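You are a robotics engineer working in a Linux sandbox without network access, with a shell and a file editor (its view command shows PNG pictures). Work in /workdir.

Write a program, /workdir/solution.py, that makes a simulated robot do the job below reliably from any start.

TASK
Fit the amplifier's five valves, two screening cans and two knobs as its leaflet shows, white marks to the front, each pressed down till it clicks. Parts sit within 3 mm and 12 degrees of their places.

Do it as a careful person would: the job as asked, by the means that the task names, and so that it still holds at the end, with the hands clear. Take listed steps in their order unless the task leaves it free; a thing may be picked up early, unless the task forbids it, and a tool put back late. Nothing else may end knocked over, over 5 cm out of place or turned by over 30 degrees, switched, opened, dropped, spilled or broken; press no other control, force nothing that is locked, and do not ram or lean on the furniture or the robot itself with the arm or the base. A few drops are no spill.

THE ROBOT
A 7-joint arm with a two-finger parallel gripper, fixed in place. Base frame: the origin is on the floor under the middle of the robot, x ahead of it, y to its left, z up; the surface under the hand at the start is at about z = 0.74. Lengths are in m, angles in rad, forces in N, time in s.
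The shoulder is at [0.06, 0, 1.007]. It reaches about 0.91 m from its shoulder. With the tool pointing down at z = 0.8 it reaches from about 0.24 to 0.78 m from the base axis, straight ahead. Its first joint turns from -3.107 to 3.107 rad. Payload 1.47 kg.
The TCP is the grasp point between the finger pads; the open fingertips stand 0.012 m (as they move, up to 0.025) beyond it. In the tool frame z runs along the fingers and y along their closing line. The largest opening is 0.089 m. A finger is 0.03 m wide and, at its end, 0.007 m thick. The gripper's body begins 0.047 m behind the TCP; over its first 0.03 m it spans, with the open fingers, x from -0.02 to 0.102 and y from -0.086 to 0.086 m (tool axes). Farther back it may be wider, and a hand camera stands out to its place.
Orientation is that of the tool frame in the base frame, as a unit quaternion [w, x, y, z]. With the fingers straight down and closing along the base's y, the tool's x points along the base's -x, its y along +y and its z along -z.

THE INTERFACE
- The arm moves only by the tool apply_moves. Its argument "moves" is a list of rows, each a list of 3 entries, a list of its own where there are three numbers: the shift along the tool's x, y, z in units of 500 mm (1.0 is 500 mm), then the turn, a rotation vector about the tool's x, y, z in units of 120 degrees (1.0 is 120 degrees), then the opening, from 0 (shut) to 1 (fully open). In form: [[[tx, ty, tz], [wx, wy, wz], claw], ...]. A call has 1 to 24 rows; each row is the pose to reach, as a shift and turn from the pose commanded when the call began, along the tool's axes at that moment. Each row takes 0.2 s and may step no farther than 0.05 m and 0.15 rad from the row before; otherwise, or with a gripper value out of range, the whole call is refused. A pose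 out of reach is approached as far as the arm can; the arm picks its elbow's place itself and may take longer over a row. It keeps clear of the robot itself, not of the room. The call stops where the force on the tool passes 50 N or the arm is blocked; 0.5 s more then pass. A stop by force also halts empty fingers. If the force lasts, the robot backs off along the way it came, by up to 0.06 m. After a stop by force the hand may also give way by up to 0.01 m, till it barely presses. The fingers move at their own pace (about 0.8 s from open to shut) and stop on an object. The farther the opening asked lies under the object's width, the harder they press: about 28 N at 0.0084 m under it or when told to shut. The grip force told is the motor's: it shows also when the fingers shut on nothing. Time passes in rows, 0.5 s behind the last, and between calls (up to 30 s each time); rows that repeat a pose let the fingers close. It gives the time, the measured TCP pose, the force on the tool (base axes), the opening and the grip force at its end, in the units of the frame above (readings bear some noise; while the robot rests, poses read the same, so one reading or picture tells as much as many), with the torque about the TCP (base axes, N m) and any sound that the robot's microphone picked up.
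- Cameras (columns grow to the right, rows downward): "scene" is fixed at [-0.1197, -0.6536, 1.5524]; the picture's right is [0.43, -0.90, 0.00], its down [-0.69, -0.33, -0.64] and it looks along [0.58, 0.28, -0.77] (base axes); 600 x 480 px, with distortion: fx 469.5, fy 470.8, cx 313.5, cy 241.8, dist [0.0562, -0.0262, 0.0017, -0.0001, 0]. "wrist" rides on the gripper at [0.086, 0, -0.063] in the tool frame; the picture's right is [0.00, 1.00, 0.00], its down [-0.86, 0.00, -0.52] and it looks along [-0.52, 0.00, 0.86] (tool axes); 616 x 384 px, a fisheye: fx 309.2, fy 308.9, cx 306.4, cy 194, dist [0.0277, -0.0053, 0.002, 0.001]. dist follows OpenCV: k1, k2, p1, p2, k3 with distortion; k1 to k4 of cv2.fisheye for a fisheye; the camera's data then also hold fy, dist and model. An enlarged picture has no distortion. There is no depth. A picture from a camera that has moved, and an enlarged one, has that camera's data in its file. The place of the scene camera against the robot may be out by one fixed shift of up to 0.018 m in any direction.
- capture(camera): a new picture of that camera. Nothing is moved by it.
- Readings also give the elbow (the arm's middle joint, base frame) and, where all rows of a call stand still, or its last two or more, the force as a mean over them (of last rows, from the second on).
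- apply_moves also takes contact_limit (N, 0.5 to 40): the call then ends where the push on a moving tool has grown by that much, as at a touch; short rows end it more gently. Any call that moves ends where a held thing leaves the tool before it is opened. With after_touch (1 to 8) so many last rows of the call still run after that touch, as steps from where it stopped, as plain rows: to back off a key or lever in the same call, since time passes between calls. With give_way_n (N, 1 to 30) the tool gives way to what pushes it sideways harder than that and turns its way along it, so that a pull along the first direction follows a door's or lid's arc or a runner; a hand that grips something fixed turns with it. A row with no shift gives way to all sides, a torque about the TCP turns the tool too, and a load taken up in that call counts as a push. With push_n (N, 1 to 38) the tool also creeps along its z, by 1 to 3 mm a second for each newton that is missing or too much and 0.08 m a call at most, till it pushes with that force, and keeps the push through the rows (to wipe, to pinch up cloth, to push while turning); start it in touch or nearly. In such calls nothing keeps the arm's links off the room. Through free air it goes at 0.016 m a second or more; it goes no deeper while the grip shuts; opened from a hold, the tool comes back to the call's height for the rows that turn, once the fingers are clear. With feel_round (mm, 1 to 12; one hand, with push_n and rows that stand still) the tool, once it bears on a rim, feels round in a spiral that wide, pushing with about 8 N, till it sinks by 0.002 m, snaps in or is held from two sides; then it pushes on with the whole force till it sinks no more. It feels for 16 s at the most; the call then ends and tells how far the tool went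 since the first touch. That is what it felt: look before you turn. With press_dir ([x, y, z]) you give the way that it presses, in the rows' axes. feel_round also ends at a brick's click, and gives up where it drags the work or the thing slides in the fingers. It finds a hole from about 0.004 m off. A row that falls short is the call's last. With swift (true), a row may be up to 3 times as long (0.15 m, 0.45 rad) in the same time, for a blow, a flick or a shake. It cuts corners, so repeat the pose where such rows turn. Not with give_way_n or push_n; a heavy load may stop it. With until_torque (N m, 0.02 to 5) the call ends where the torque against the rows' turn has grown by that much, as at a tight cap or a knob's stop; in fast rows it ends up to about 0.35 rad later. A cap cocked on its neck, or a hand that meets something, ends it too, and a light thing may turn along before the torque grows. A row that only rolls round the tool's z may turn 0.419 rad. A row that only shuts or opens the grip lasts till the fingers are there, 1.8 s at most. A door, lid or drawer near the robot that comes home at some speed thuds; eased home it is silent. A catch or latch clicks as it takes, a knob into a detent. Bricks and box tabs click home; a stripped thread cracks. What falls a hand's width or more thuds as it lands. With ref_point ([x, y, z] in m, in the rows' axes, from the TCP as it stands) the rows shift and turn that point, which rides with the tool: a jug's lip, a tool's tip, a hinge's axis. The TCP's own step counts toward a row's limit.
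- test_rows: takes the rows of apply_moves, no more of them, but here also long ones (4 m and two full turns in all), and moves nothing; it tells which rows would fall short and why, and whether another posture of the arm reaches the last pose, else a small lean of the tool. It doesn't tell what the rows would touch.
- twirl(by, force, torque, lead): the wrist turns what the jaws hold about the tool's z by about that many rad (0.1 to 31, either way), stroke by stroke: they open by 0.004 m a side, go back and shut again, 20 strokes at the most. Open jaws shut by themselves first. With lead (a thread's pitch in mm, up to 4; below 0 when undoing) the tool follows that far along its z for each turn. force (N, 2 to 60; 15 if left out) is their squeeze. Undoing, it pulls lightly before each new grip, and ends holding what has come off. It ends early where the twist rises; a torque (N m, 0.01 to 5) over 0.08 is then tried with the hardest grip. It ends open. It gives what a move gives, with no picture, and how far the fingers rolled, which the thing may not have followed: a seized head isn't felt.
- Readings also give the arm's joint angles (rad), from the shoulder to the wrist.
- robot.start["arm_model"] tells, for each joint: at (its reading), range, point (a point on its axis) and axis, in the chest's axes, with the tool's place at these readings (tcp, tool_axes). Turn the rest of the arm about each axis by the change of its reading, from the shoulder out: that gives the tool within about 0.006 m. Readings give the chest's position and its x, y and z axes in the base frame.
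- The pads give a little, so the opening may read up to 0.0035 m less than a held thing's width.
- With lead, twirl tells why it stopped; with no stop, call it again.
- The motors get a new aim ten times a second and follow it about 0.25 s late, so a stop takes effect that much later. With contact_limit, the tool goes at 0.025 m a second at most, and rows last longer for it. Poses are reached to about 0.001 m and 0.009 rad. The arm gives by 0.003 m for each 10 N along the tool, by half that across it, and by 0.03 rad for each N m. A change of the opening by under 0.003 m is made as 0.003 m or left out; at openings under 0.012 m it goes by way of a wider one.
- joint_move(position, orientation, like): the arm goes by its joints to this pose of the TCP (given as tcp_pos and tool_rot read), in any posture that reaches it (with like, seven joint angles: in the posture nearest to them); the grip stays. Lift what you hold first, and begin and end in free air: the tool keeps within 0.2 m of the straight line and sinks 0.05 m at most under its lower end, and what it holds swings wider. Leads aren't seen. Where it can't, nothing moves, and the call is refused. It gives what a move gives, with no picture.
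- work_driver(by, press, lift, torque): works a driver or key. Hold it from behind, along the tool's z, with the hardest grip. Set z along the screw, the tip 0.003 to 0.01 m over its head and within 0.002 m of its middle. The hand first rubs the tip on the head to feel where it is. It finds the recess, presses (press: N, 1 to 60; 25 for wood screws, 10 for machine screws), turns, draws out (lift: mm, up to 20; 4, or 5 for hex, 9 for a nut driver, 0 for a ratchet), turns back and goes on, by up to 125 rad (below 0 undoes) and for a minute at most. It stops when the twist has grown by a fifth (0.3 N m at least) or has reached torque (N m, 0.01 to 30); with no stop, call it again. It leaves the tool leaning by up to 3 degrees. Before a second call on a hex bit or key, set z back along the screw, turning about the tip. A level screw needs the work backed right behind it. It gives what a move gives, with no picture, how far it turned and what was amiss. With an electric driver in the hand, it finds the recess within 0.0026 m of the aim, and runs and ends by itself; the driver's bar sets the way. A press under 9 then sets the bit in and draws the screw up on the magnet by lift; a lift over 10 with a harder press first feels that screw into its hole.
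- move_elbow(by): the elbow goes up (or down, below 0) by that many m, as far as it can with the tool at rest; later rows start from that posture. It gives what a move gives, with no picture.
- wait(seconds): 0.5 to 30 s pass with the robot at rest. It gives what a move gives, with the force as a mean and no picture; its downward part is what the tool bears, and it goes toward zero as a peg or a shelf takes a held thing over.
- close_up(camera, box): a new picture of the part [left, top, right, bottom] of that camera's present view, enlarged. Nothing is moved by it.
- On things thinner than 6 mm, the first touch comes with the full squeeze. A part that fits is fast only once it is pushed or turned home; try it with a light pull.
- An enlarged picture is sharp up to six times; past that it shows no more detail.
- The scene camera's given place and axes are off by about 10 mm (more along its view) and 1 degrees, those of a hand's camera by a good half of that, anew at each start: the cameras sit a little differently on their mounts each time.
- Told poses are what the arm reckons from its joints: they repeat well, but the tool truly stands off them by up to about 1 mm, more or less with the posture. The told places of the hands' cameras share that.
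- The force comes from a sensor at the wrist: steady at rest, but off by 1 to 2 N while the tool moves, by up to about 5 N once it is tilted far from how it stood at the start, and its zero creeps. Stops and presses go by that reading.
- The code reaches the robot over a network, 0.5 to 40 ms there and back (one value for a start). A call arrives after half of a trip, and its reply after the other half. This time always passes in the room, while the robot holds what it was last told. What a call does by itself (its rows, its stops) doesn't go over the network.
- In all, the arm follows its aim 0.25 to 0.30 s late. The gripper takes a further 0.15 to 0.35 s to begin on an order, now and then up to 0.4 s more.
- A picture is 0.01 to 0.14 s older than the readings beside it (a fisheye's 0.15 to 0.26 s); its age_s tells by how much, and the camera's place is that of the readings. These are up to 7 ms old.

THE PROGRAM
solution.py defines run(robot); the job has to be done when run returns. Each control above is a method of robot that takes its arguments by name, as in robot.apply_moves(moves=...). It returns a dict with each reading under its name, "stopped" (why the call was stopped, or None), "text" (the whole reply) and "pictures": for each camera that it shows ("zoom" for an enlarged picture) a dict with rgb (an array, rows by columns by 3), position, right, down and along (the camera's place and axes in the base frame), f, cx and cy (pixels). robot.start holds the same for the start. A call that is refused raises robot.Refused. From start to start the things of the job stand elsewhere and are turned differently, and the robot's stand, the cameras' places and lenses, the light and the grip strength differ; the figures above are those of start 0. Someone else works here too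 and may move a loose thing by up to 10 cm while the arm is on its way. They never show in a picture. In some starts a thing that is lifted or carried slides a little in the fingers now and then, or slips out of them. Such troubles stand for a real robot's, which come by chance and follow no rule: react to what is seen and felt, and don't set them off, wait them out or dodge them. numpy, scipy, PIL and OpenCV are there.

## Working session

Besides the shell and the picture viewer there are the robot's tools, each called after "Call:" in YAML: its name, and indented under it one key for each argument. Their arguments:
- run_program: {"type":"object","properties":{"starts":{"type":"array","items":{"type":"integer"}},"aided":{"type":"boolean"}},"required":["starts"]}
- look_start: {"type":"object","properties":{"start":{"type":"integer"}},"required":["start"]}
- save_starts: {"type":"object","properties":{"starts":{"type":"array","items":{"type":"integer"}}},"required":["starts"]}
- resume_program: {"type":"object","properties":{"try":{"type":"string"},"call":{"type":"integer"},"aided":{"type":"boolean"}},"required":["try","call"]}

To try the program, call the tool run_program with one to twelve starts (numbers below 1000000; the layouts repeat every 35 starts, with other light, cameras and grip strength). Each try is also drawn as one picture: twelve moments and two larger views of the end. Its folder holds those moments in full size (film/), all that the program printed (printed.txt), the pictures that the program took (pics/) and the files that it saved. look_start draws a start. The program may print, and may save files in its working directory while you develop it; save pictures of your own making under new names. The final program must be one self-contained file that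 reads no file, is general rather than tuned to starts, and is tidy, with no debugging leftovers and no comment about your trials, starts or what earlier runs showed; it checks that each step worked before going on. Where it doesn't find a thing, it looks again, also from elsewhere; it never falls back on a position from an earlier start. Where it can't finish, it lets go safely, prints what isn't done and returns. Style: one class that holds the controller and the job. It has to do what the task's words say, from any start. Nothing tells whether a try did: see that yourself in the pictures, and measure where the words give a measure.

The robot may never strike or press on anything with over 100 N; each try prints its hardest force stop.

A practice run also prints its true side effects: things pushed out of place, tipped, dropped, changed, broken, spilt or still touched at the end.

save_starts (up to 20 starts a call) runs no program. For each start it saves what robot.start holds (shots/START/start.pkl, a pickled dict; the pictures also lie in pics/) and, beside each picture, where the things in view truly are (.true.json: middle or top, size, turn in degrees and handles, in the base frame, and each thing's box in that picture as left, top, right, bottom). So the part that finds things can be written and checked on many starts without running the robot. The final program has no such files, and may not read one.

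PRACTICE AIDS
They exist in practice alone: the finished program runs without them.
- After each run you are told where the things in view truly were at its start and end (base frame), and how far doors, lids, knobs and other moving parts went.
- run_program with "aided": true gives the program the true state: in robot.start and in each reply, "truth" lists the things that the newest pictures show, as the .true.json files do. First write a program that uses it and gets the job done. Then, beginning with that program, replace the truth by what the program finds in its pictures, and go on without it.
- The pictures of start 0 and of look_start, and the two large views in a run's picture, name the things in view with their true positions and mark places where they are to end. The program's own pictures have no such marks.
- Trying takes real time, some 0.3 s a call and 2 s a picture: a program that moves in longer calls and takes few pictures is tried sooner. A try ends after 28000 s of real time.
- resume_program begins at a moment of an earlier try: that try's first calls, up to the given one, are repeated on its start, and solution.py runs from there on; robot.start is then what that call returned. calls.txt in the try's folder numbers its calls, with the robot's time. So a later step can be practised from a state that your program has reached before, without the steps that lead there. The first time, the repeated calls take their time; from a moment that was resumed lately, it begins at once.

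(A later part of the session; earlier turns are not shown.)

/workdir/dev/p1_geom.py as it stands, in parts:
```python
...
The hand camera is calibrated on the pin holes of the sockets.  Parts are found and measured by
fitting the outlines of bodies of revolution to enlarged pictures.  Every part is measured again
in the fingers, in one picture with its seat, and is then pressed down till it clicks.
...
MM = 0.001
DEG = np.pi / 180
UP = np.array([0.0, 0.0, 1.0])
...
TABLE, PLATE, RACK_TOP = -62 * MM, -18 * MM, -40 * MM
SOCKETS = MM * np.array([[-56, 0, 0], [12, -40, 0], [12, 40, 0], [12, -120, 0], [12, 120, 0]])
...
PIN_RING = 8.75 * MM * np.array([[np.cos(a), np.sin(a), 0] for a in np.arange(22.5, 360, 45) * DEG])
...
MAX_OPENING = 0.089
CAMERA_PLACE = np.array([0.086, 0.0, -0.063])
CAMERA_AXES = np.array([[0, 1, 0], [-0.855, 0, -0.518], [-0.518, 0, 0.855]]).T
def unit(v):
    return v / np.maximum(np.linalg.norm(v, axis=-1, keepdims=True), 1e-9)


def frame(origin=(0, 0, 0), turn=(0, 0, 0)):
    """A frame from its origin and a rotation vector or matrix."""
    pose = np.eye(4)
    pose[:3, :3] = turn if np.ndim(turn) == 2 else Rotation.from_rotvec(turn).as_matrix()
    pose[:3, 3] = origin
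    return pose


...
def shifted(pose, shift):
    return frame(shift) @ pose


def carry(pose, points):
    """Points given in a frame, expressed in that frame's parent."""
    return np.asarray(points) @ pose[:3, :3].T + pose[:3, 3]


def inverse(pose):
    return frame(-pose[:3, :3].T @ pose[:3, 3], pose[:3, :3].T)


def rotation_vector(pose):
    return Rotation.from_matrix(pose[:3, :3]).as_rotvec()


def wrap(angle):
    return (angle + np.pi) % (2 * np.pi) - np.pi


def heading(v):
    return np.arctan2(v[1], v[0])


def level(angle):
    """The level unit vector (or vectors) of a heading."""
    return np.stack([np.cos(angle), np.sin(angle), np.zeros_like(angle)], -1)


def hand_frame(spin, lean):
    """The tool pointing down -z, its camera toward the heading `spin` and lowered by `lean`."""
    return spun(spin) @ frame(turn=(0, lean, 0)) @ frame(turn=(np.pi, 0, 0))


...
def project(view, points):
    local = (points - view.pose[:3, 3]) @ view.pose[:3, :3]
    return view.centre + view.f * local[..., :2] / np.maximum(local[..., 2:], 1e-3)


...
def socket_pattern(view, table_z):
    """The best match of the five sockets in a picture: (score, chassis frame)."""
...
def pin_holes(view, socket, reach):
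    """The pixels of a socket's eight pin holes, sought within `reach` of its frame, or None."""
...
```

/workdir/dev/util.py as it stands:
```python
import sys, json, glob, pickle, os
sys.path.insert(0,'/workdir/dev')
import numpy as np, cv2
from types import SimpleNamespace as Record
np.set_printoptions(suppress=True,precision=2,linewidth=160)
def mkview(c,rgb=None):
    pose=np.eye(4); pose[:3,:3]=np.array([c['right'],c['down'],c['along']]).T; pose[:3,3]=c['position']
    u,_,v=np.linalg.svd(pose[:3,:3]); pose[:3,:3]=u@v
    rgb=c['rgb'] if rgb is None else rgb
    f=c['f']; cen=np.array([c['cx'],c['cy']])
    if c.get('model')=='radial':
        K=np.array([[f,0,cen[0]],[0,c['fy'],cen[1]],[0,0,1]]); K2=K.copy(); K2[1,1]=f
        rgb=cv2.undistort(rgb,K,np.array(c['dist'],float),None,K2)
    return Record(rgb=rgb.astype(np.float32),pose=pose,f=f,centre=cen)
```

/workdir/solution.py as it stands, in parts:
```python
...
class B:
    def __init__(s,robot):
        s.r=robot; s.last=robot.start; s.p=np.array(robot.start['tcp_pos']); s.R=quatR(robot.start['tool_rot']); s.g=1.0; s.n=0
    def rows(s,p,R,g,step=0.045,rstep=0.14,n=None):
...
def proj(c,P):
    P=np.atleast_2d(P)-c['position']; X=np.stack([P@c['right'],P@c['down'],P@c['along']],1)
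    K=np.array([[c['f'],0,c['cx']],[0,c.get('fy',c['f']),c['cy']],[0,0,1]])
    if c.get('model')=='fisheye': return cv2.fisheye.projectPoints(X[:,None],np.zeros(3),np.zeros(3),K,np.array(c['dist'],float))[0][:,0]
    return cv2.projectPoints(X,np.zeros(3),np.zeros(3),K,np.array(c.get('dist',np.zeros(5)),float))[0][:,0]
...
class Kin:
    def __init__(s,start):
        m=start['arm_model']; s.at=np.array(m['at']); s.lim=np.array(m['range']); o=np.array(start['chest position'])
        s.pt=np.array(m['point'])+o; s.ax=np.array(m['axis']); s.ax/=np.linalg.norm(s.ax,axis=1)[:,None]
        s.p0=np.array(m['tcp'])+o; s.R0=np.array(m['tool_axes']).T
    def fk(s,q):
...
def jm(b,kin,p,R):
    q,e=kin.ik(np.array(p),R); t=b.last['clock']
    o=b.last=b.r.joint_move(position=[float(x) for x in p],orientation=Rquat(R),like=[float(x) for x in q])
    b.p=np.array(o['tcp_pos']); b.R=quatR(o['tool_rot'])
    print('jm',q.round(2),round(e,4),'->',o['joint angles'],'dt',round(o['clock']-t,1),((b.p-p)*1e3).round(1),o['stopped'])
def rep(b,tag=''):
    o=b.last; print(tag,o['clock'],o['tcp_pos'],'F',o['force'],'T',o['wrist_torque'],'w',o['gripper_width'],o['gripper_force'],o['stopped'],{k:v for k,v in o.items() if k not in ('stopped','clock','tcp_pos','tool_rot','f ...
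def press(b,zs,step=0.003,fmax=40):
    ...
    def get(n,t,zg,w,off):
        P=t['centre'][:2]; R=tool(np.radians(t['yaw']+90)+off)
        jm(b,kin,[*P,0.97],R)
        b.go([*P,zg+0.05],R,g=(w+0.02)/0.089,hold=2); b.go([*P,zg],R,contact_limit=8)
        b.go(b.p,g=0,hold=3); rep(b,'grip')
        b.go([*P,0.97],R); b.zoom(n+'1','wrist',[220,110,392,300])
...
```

```bash
cd /workdir; cat > dev/p3_ctrl.py <<'E'


# ---------------------------------------------------------------- clearances

def fingertip(opening):
    """How far the fingertips stand beyond the TCP; the fingers swing on 55 mm links."""
    return -0.030 + np.sqrt(0.055 ** 2 - (opening / 2 - 0.009) ** 2)


def finger_boxes(opening):
    """The fingers and their links as (low corner, high corner) in the tool frame."""
    tip, inner = fingertip(opening), opening / 2
    stages = [(15, 7, 0, 18), (15, 13, 18, 33), (16, 25, 33, 56), (12, 42, 56, 105)]
    return [([-wide, min(side * inner, side * (inner + thick)), tip - far],
             [wide, max(side * inner, side * (inner + thick)), tip - near])
            for side in (-1, 1) for wide, thick, near, far in MM * np.array(stages)]


def hand_points(opening):
    """Points on the edges of the hand and its camera, in the tool frame."""
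    body = MM * np.array([[[-21, -52, -77], [21, 52, -47]], [[-38, -52, -150], [38, 52, -77]],
                          [[68, -17, -95], [104, 17, -48]], [[-62, -18, -135], [-30, 18, -77]],
                          [[-50, -50, -260], [50, 50, -150]]])
    points = []
    for low, high in [*finger_boxes(opening), *body]:
        ticks = [np.linspace(a, b, 2 + int((b - a) / 0.014)) for a, b in zip(low, high)]
        box = np.array(list(product(*ticks)))
        points.append(box[(np.isclose(box, low) | np.isclose(box, high)).sum(1) >= 2])
    return np.vstack(points)


def box_distance(points, low, high):
    excess = np.maximum(np.array(low) - points, points - np.array(high))
    return np.linalg.norm(np.maximum(excess, 0), axis=-1) + np.minimum(excess.max(-1), 0)


def post_distance(points, pose, radius, low, high):
    local = carry(inverse(pose), points)
    flat = np.stack([np.hypot(local[..., 0], local[..., 1]), local[..., 2]], -1)
    return box_distance(flat, (-radius, low), (radius, high))


class Setback(Exception):
    """A step did not work out; the job looks again and takes it up anew."""


class AmplifierFitter:
    """The arm's controller and the job."""

    def __init__(self, robot):
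        self.robot = robot
        self.sounds = []
        self.note(robot.start)
        self.opening = MAX_OPENING
        self.table = 0.74
        self.camera_error = np.eye(4)
        self.chassis = None
        self.parts = []
        self.racks = []
        self.held = None
        model, chest = robot.start["arm_model"], np.array(robot.start["chest position"])
        self.arm = Record(rest=np.array(model["at"]), limits=np.array(model["range"]),
                          points=np.array(model["point"]) + chest, axes=unit(np.array(model["axis"])),
                          tool=frame(np.array(model["tcp"]) + chest, np.array(model["tool_axes"]).T))
        self.shoulder = self.arm.points[0]

    # ------------------------------------------------------------ the arm

    def note(self, reply):
        """Takes the readings of a reply."""
        self.reply = reply
        self.tool = frame(reply["tcp_pos"], Rotation.from_quat(np.roll(reply["tool_rot"], -1)).as_matrix())
        self.force = np.array(reply.get("mean force", reply["force"]), float)
        self.width = reply["gripper_width"]
        self.joints = np.array(reply["joint angles"])
        if "heard" in reply:
            self.sounds.append(str(reply["heard"]))

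    def forward(self, joints):
        """Tool frames and Jacobians for rows of joint angles."""
        chain = np.tile(np.eye(4), (len(joints), 1, 1))
        points, axes = [], []
        for point, axis, angles in zip(self.arm.points, self.arm.axes, (joints - self.arm.rest).T):
            points.append(chain[:, :3, :3] @ point + chain[:, :3, 3])
            axes.append(chain[:, :3, :3] @ axis)
            link = np.tile(np.eye(4), (len(joints), 1, 1))
            link[:, :3, :3] = Rotation.from_rotvec(angles[:, None] * axis).as_matrix()
            link[:, :3, 3] = point - link[:, :3, :3] @ point
            chain = chain @ link
        tools, points, axes = chain @ self.arm.tool, np.stack(points, 1), np.stack(axes, 1)
        jacobians = np.concatenate([np.cross(axes, tools[:, None, :3, 3] - points), 0.3 * axes], 2)
        return tools, jacobians.transpose(0, 2, 1)

    def postures(self, poses):
        """Elbow-up joint angles for tool frames, and whether each lies well within the arm's range."""
        poses = np.array(poses).reshape(-1, 4, 4)
        joints = np.tile([0.0, 0.4, 0.0, 1.5, 0.0, 1.2, 0.0], (len(poses), 1))
        joints[:, 0] = heading((poses[:, :3, 3] - 0.2 * poses[:, :3, 2] - self.shoulder).T)
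        joints[:, 6] = heading(np.einsum("nij,ni->jn", self.forward(joints)[0][:, :3, :3], poses[:, :3, 0]))
        for _ in range(25):
            tools, jacobians = self.forward(joints)
            turn = Rotation.from_matrix(poses[:, :3, :3] @ tools[:, :3, :3].transpose(0, 2, 1)).as_rotvec()
            error = np.hstack([poses[:, :3, 3] - tools[:, :3, 3], 0.3 * turn])
            jacobians[:, :, 2] = 0
            damped = jacobians @ jacobians.transpose(0, 2, 1) + 2e-4 * np.eye(6)
            change = jacobians.transpose(0, 2, 1) @ np.linalg.solve(damped, error[..., None])
            joints += np.clip(change[..., 0], -0.3, 0.3)
        joints[:, 6] = wrap(joints[:, 6])
        inside = ((joints > self.arm.limits[:, 0] + 0.14) & (joints < self.arm.limits[:, 1] - 0.14)).all(1)
        bent = (joints[:, 3] > 0.42) & (joints[:, 3] < 2.7) & (joints[:, 5] > 0.2)
        return joints, (np.linalg.norm(error, axis=1) < 0.001) & inside & bent

    def send(self, shifts, turns=None, **options):
        """One call of rows, given as shifts and turns in the tool's axes."""
        turns = np.zeros_like(shifts) if turns is None else turns
        rows = [[(np.array(shift) / 0.5).tolist(), (np.array(turn) / (120 * DEG)).tolist(),
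                 float(self.opening / MAX_OPENING)] for shift, turn in zip(shifts, turns)]
        self.note(self.robot.apply_moves(moves=rows, **options))
        return not self.reply["stopped"]

    def move(self, pose, step=0.04, **options):
        """Goes straight to a tool frame; False if the move was stopped."""
        for _ in range(8):
            change = inverse(self.tool) @ pose
            shift, turn = change[:3, 3], rotation_vector(change)
            count = int(max(np.linalg.norm(shift) / step, np.linalg.norm(turn) / 0.13)) + 1
            shares = np.minimum(np.arange(1, min(count + 1, 24) + 1) / count, 1)[:, None]
            if not self.send(shares * shift, shares * turn, **options):
                return False
            if count <= 24:
                break
        return True

    def set_opening(self, opening):
        self.opening = float(np.clip(opening, 0, MAX_OPENING))
        self.send(np.zeros((3, 3)))

    def clearance(self, points, ignore=()):
        """The distance of points from the table and all that is known to stand on it."""
        gaps = [points[..., 2] - self.table]
        if self.chassis is not None:
            local = carry(inverse(self.chassis), points)
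            mirrored = np.concatenate([local[..., :1], abs(local[..., 1:2]), local[..., 2:]], -1)
            gaps += [box_distance(mirrored, MM * np.array(low), MM * np.array(high)) for low, high in (
                ((-97, -1, -70), (97, 172, -17)), ((-95, 68, -70), (-30, 150, 42)))]
            leaflet_face = (local[..., 0] + 0.135) * 0.92 + (local[..., 2] - TABLE) * 0.39
            gaps.append(np.maximum.reduce([leaflet_face, local[..., 2] - 0.21, mirrored[..., 1] - 0.29]))
            gaps += [post_distance(points, self.chassis @ frame(socket), 18 * MM, PLATE, 0) for socket in SOCKETS]
        gaps += [post_distance(points, place, 0.045, -0.03, 0) for place in self.racks]
        gaps += [post_distance(points, part.pose, part.kind.radius, 0, part.kind.height)
                 for part in self.parts if part is not self.held and not any(part is other for other in ignore)]
        return np.minimum.reduce(gaps)

    def moving_points(self):
        """Points on the hand and on what it holds, in the tool frame."""
        points = hand_points(self.width)
        if self.held:
            kind = self.held.kind
            rings = [kind.radius * level(np.arange(0, 360, 30) * DEG) + z * UP
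                     for z in np.linspace(-kind.spigot, kind.height, 5)]
            points = np.vstack([points, carry(self.held.in_hand, np.vstack(rings))])
        return points

    def raised(self, pose):
        """A tool frame over `pose`, drawn in as far as the reach asks, from which the hand may travel."""
        lowest = carry(pose, self.moving_points())[:, 2].min()
        rise = max(self.table + 0.18 - lowest, 0) * UP
        inward = -level(heading(pose[:3, 3] - self.shoulder))
        choices = [shifted(pose, rise + k * 0.015 * inward) for k in range(12)]
        joints, fine = self.postures(choices)
        k = np.argmax(fine)
        return choices[k], joints[k]

    def swing(self, pose, joints):
        """Goes by the joints to a tool frame in free air."""
        self.note(self.robot.joint_move(position=pose[:3, 3].tolist(), like=joints.tolist(),
                                        orientation=np.roll(Rotation.from_matrix(pose[:3, :3]).as_quat(), 1).tolist()))

    def travel(self, pose):
        """Goes up, across above everything on the table, and down to a tool frame."""
        start, _ = self.raised(self.tool)
        if np.linalg.norm(start[:3, 3] - self.tool[:3, 3]) > 0.005:
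            self.move(start)
        end, joints = self.raised(pose)
        self.swing(end, joints)
        if not self.move(pose) or np.linalg.norm(self.tool[:3, 3] - pose[:3, 3]) > 0.01:
            raise Setback("the arm did not get where it was sent")

    # ------------------------------------------------------------ looking

    def picture(self, camera, box):
        shot = self.robot.close_up(camera=camera, box=[int(round(edge)) for edge in box])["pictures"]["zoom"]
        axes = Rotation.from_matrix(np.array([shot["right"], shot["down"], shot["along"]]).T).as_matrix()
        told = frame(shot["position"], axes)
        return Record(rgb=shot["rgb"].astype(np.float32), f=shot["f"], centre=np.array([shot["cx"], shot["cy"]]),
                      told=told, pose=told @ self.camera_error if camera == "wrist" else told,
                      tool=self.tool, width=self.width)

    def look(self, target, radius):
        """An enlarged picture from the hand of all within `radius` of a point."""
        lens = self.robot.start["pictures"]["wrist"]
        height, width = lens["rgb"].shape[:2]
        ray = carry(inverse(self.tool @ frame(CAMERA_PLACE, CAMERA_AXES) @ self.camera_error), target)
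        middle = [lens["cx"], lens["cy"]] + lens["f"] * np.arccos(unit(ray)[2]) * unit(ray[:2])
        middle = np.clip(middle, 20, [width - 20, height - 20])
        half = max(lens["f"] * np.arctan(radius / np.linalg.norm(ray)), 52)
        half = np.minimum(half, np.minimum(middle, [width, height] - middle))
        return self.picture("wrist", [*(middle - half), *(middle + half)])

    def viewpoints(self, target, distance, headings, leans=(10, 20, 0, 32), ignore=()):
        """For each heading (from the target to the camera) a tool frame with a free view, where there is one."""
        ray = np.array([-np.sin(23 * DEG), 0, np.cos(23 * DEG)])
        poses = np.array([frame(target) @ hand_frame(spin, lean * DEG) @ frame(-CAMERA_PLACE - distance * ray)
                          for spin in headings for lean in leans])
        _, fine = self.postures(poses)
        points, found = self.moving_points(), []
        for group, reached in zip(poses.reshape(len(headings), -1, 4, 4), fine.reshape(len(headings), -1)):
            for pose in group[reached]:
                sight = np.linspace(target, carry(pose, CAMERA_PLACE), 30)[5:]
                if self.clearance(carry(pose, points)).min() > 0.02 and self.clearance(sight, ignore).min() > 0.008:
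                    found.append(pose)
                    break
        return found

    # ------------------------------------------------------------ the chassis

    def find_chassis(self):
        """Finds the chassis roughly: with the scene camera, or else with the hand's from above."""
        height, width = self.robot.start["pictures"]["scene"]["rgb"].shape[:2]
        for azimuth in (None, 0.1, -0.7, 0.7, -1.4, 1.4):
            if azimuth is None:
                view = self.picture("scene", [0, 0, width, height])
            else:
                self.travel(frame(0.45 * level(azimuth) + (self.table + 0.33) * UP) @ hand_frame(azimuth + 2.8, 0))
                view = self.look(carry(self.tool, [-0.08, 0, 0.3]), 0.4)
            score, self.chassis = socket_pattern(view, self.table)
            if score > 0.55:
                return
        raise Setback("the amplifier was not found")

    def calibrate(self):
        """Fixes the chassis frame and the hand camera's error from several views of the sockets."""
        front, views, sightings = heading(self.chassis[:3, 0]), [], []
        for turn, lean in ((20, 12), (60, 0), (105, 5), (35, 28), (-25, 0), (-65, 12), (-100, 0)):
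            middle = carry(self.chassis, [-0.005, 0, 0])
            poses = self.viewpoints(middle, 0.25, front + (turn + np.array([0, 12, -12])) * DEG, (lean, lean + 12, lean + 24))
            if not poses:
                continue
            self.travel(poses[0])
            view = self.look(middle, 0.17 if views else 0.23)
            score, rough = socket_pattern(view, self.table)
            if score < 0.5:
                continue
            if not views:
                self.chassis = rough
            for socket in SOCKETS:
                pixels = pin_holes(view, rough @ frame(socket), 6 * MM)
                if pixels is not None:
                    sightings.append((len(views), socket + PIN_RING, pixels))
            views.append(view)
        if len({k for k, _, _ in sightings}) < 3:
            raise Setback("the sockets were not seen well enough")

        def unpack(x):
            return frame(x[:3], x[3:6]), self.chassis @ frame(x[6:9], (0, 0, x[9])), x[10:].reshape(-1, 6)

        def misfit(x):
            error, chassis, wobble = unpack(x)
            seen = [Record(pose=view.told @ frame(w[:3], w[3:]) @ error, f=view.f, centre=view.centre)
                    for view, w in zip(views, wobble)]
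            gaps = [(project(seen[k], carry(chassis, pins)) - pixels).ravel() / 0.2 for k, pins, pixels in sightings]
            return np.concatenate([*gaps, (wobble / np.repeat([0.4 * MM, 0.001], 3)).ravel(),
                                   x[:6] / np.repeat([8 * MM, DEG], 3)])

        fit = least_squares(misfit, np.zeros(10 + 6 * len(views)), x_scale=MM)
        fit = least_squares(misfit, fit.x, x_scale=MM, loss="soft_l1")
        self.camera_error, self.chassis, _ = unpack(fit.x)
        self.table = self.chassis[2, 3] + TABLE
E
cat > dev/survey.py <<'E'


import pickle
class Dev(AmplifierFitter):
    def picture(self,camera,box):
        v=super().picture(camera,box); self.n=getattr(self,'n',0)+1
        d=dict(vars(v)); d['rgb']=cv2.imencode('.png',v.rgb.astype(np.uint8))[1]; d['tag']=getattr(self,'tag','')
        self.log.append(d); return v
def run(robot):
    a=Dev(robot); a.log=[]; T={}
    def upd():
        for t in a.reply.get('truth',[]): T[(t['name'],)+tuple(np.round(np.array(t['centre'][:2])/0.001))]=t
    upd(); a.tag='cal'
    a.find_chassis(); a.calibrate(); upd()
    print((a.camera_error[:3,3]*1e3).round(1),(rotation_vector(a.camera_error)/DEG).round(2),a.chassis[:3,3].round(4),round(heading(a.chassis[:3,0])/DEG,2))
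    for side in (1,-1):
        c=carry(a.chassis,[0.04,0.29*side,TABLE+0.02]); h=heading(a.shoulder-c)
        for turn in (35,-35):
            ps=a.viewpoints(c,0.33,h+np.array([turn,turn*0.6,turn*1.4,0])*DEG,(0,10,20,30))
            a.travel(ps[0]); a.tag='scan'; a.look(c,0.23); a.move(a.tool); upd()
    things=[t for t in a.reply['truth']]
    names=('brown','black','red','screen','pointer')
    ts=[t for t in T.values() if t['name'].startswith(names)]
    for t in ts:
        up=t['tilt']<30
        k=Record(radius=t['size'][0]/2 if up else 0.045,height=t['foot_top_z'][1]-t['foot_top_z'][0])
        a.parts.append(Record(kind=k,pose=frame([*t['centre'][:2],t['foot_top_z'][0]]),t=t))
    for i,p in enumerate(sorted(a.parts,key=lambda p:p.pose[1,3])):
        c=np.array(p.t['centre']); h=heading(a.shoulder-c)
        for turns in ((35,50,20,65,80,5),(-35,-50,-20,-65,-80,-5)):
            ps=a.viewpoints(c,0.2,h+np.array(turns)*DEG,ignore=[p])
            if not ps: print('noview',p.t['name']); continue
            a.travel(ps[0]); a.tag=p.t; a.look(c,0.06)
    upd()
    pickle.dump(dict(log=a.log,err=a.camera_error,chassis=a.chassis,truth=list(T.values()),end=a.reply['truth']),open('survey.pkl','wb'))
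E
cat dev/p1_geom.py dev/p3_ctrl.py dev/survey.py > solution.py; python3 - <<'E'
import pickle,numpy as np,time
from types import SimpleNamespace as R
exec(open('/workdir/solution.py').read())
a=AmplifierFitter(R(start=pickle.load(open('/workdir/shots/1/start.pkl','rb'))))
t=time.time();print(a.postures([frame([0.667,0.104,0.95])@hand_frame(np.pi+36*DEG,0),frame([0.6,0.104,0.85])@hand_frame(np.pi+36*DEG,45*DEG)]),time.time()-t, len(hand_points(0.05)),fingertip(0.089),fingertip(0.03))
print((hand_frame(np.pi,20*DEG)).round(2))
E
df -h /workdir | tail -1
```

```text
(array([[1.69678749e-01, 5.18894471e-01, 0.00000000e+00, 1.38402447e+00,
        8.08738339e-05, 1.23861952e+00, 2.68295865e+00],
       [1.79937374e-01, 2.43924346e-01, 0.00000000e+00, 2.24303776e+00,
        1.81070819e+00, 3.21131586e-01, 9.90659117e-01]]), array([ True,  True])) 0.007597208023071289 500 0.01200892762258994 0.02467174773134658
[[-0.94  0.    0.34  0.  ]
 [ 0.    1.    0.    0.  ]
 [-0.34  0.   -0.94  0.  ]
 [ 0.    0.    0.    1.  ]]
/dev/vda        252G  1.7G   80G   2% /
```

Call:
run_program:
  starts: [0,26]
  aided: true

```text
start 0: the program ran to its end; ended at 205 s after 109 calls; force stops 0; side effects: none; picture: runs/011_start0/film.png
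truly, at the start (base frame, m): brown based valve middle [0.722, -0.343, 0.798], turned -116.0 degrees; black based valve middle [0.67, -0.289, 0.796], turned -86.0 degrees; black based valve middle [0.327, -0.624, 0.796], turned 175.0 degrees; red valve middle [0.274, -0.571, 0.784], turned -100.0 degrees; red valve middle [0.618, -0.235, 0.784], turned -171.0 degrees; screening can middle [0.789, -0.268, 0.78], turned -162.0 degrees; screening can middle [0.208, -0.693, 0.76], turned -133.0 degrees; pointer knob middle [0.471, -0.167, 0.749], turned -75.0 degrees; pointer knob middle [0.14, -0.502, 0.749], turned -133.0 degrees; amplifier chassis middle [0.481, -0.438, 0.792], turned -135.0 degrees; long valve rack middle [0.67, -0.289, 0.751], turned -136.0 degrees; short valve rack middle [0.301, -0.598, 0.751], turned -135.0 degrees
truly, at the end (base frame, m): brown based valve middle [0.722, -0.343, 0.798], turned -116.0 degrees; black based valve middle [0.67, -0.289, 0.796], turned -86.0 degrees; black based valve middle [0.327, -0.624, 0.796], turned 175.0 degrees; red valve middle [0.274, -0.571, 0.784], turned -100.0 degrees; red valve middle [0.618, -0.235, 0.784], turned -171.0 degrees; screening can middle [0.789, -0.268, 0.78], turned -162.0 degrees; screening can middle [0.208, -0.693, 0.76], turned -133.0 degrees; pointer knob middle [0.471, -0.167, 0.749], turned -75.0 degrees; pointer knob middle [0.14, -0.502, 0.749], turned -133.0 degrees; long valve rack middle [0.67, -0.289, 0.751], turned -136.0 degrees; amplifier chassis middle [0.481, -0.438, 0.792], turned -135.0 degrees
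[ 0.1 -8.5 -2.1] [-0.28  0.37  0.38] [ 0.4817 -0.4387  0.8018] 135.02

start 26: the program ran to its end; ended at 210 s after 109 calls; force stops 0; side effects: none; picture: runs/011_start26/film.png
truly, at the start (base frame, m): brown based valve middle [0.588, 0.509, 0.798], turned -71.0 degrees; black based valve middle [0.513, 0.51, 0.796], turned -41.0 degrees; black based valve middle [0.735, 0.003, 0.796], turned -148.0 degrees; red valve middle [0.661, 0.014, 0.784], turned -63.0 degrees; red valve middle [0.438, 0.511, 0.784], turned -126.0 degrees; screening can middle [0.586, 0.618, 0.78], turned -99.0 degrees; screening can middle [0.463, 0.03, 0.78], turned -53.0 degrees; pointer knob middle [0.361, 0.567, 0.749], turned 177.0 degrees; pointer knob middle [0.522, -0.101, 0.749], turned -9.0 degrees
truly, at the end (base frame, m): brown based valve middle [0.588, 0.509, 0.798], turned -71.0 degrees; black based valve middle [0.513, 0.51, 0.796], turned -41.0 degrees; black based valve middle [0.735, 0.003, 0.796], turned -148.0 degrees; red valve middle [0.661, 0.014, 0.784], turned -63.0 degrees; red valve middle [0.438, 0.511, 0.784], turned -126.0 degrees; screening can middle [0.586, 0.618, 0.78], turned -99.0 degrees; pointer knob middle [0.361, 0.567, 0.749], turned 177.0 degrees; long valve rack middle [0.513, 0.51, 0.751], turned -91.0 degrees; amplifier chassis middle [0.6, 0.28, 0.792], turned -90.0 degrees; spool of wire middle [0.91, 0.68, 0.76], turned -90.0 degrees
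[ 5.7 -4.7 -0.5] [ 0.22 -0.26 -0.42] [0.6007 0.2801 0.8026] -179.95
```

```bash
cd /workdir; cat >> dev/util.py <<'E'
def load_survey(path):
    d=pickle.load(open(path,'rb')); vs=[]
    for e in d['log']:
        e=dict(e); e['rgb']=cv2.imdecode(e['rgb'],1).astype(np.float32); v=Record(**e); v.pose=v.told@d['err']; vs.append(v)
    d['views']=vs; del d['log']; return d
def montage(ims,cols,size,out='/workdir/view/a.png'):
    I=[cv2.resize(np.clip(i,0,255).astype(np.uint8)[:,:,::-1],(size,int(size*i.shape[0]/i.shape[1])),interpolation=cv2.INTER_AREA) for i in ims]
    H=max(i.shape[0] for i in I); I=[np.pad(i,((0,H-i.shape[0]),(0,0),(0,0))) for i in I]
    while len(I)%cols: I.append(np.zeros_like(I[0]))
    cv2.imwrite(out,np.vstack([np.hstack(I[i:i+cols]) for i in range(0,len(I),cols)]))
E
python3 - <<'E'
import sys; sys.path.insert(0,'dev')
from util import *
d=load_survey('runs/011_start0/survey.pkl'); print([v.tag if isinstance(v.tag,str) else v.tag['name'][:3] for v in d['views']])
montage([v.rgb for v in d['views'][1:]],7,240)
E
```

```text
['cal', 'cal', 'cal', 'cal', 'cal', 'cal', 'cal', 'cal', 'scan', 'scan', 'scan', 'scan', 'scr', 'scr', 'bla', 'bla', 'red', 'red', 'poi', 'poi', 'bro', 'bro', 'bla', 'bla', 'scr', 'scr', 'red', 'red', 'poi', 'poi']
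```

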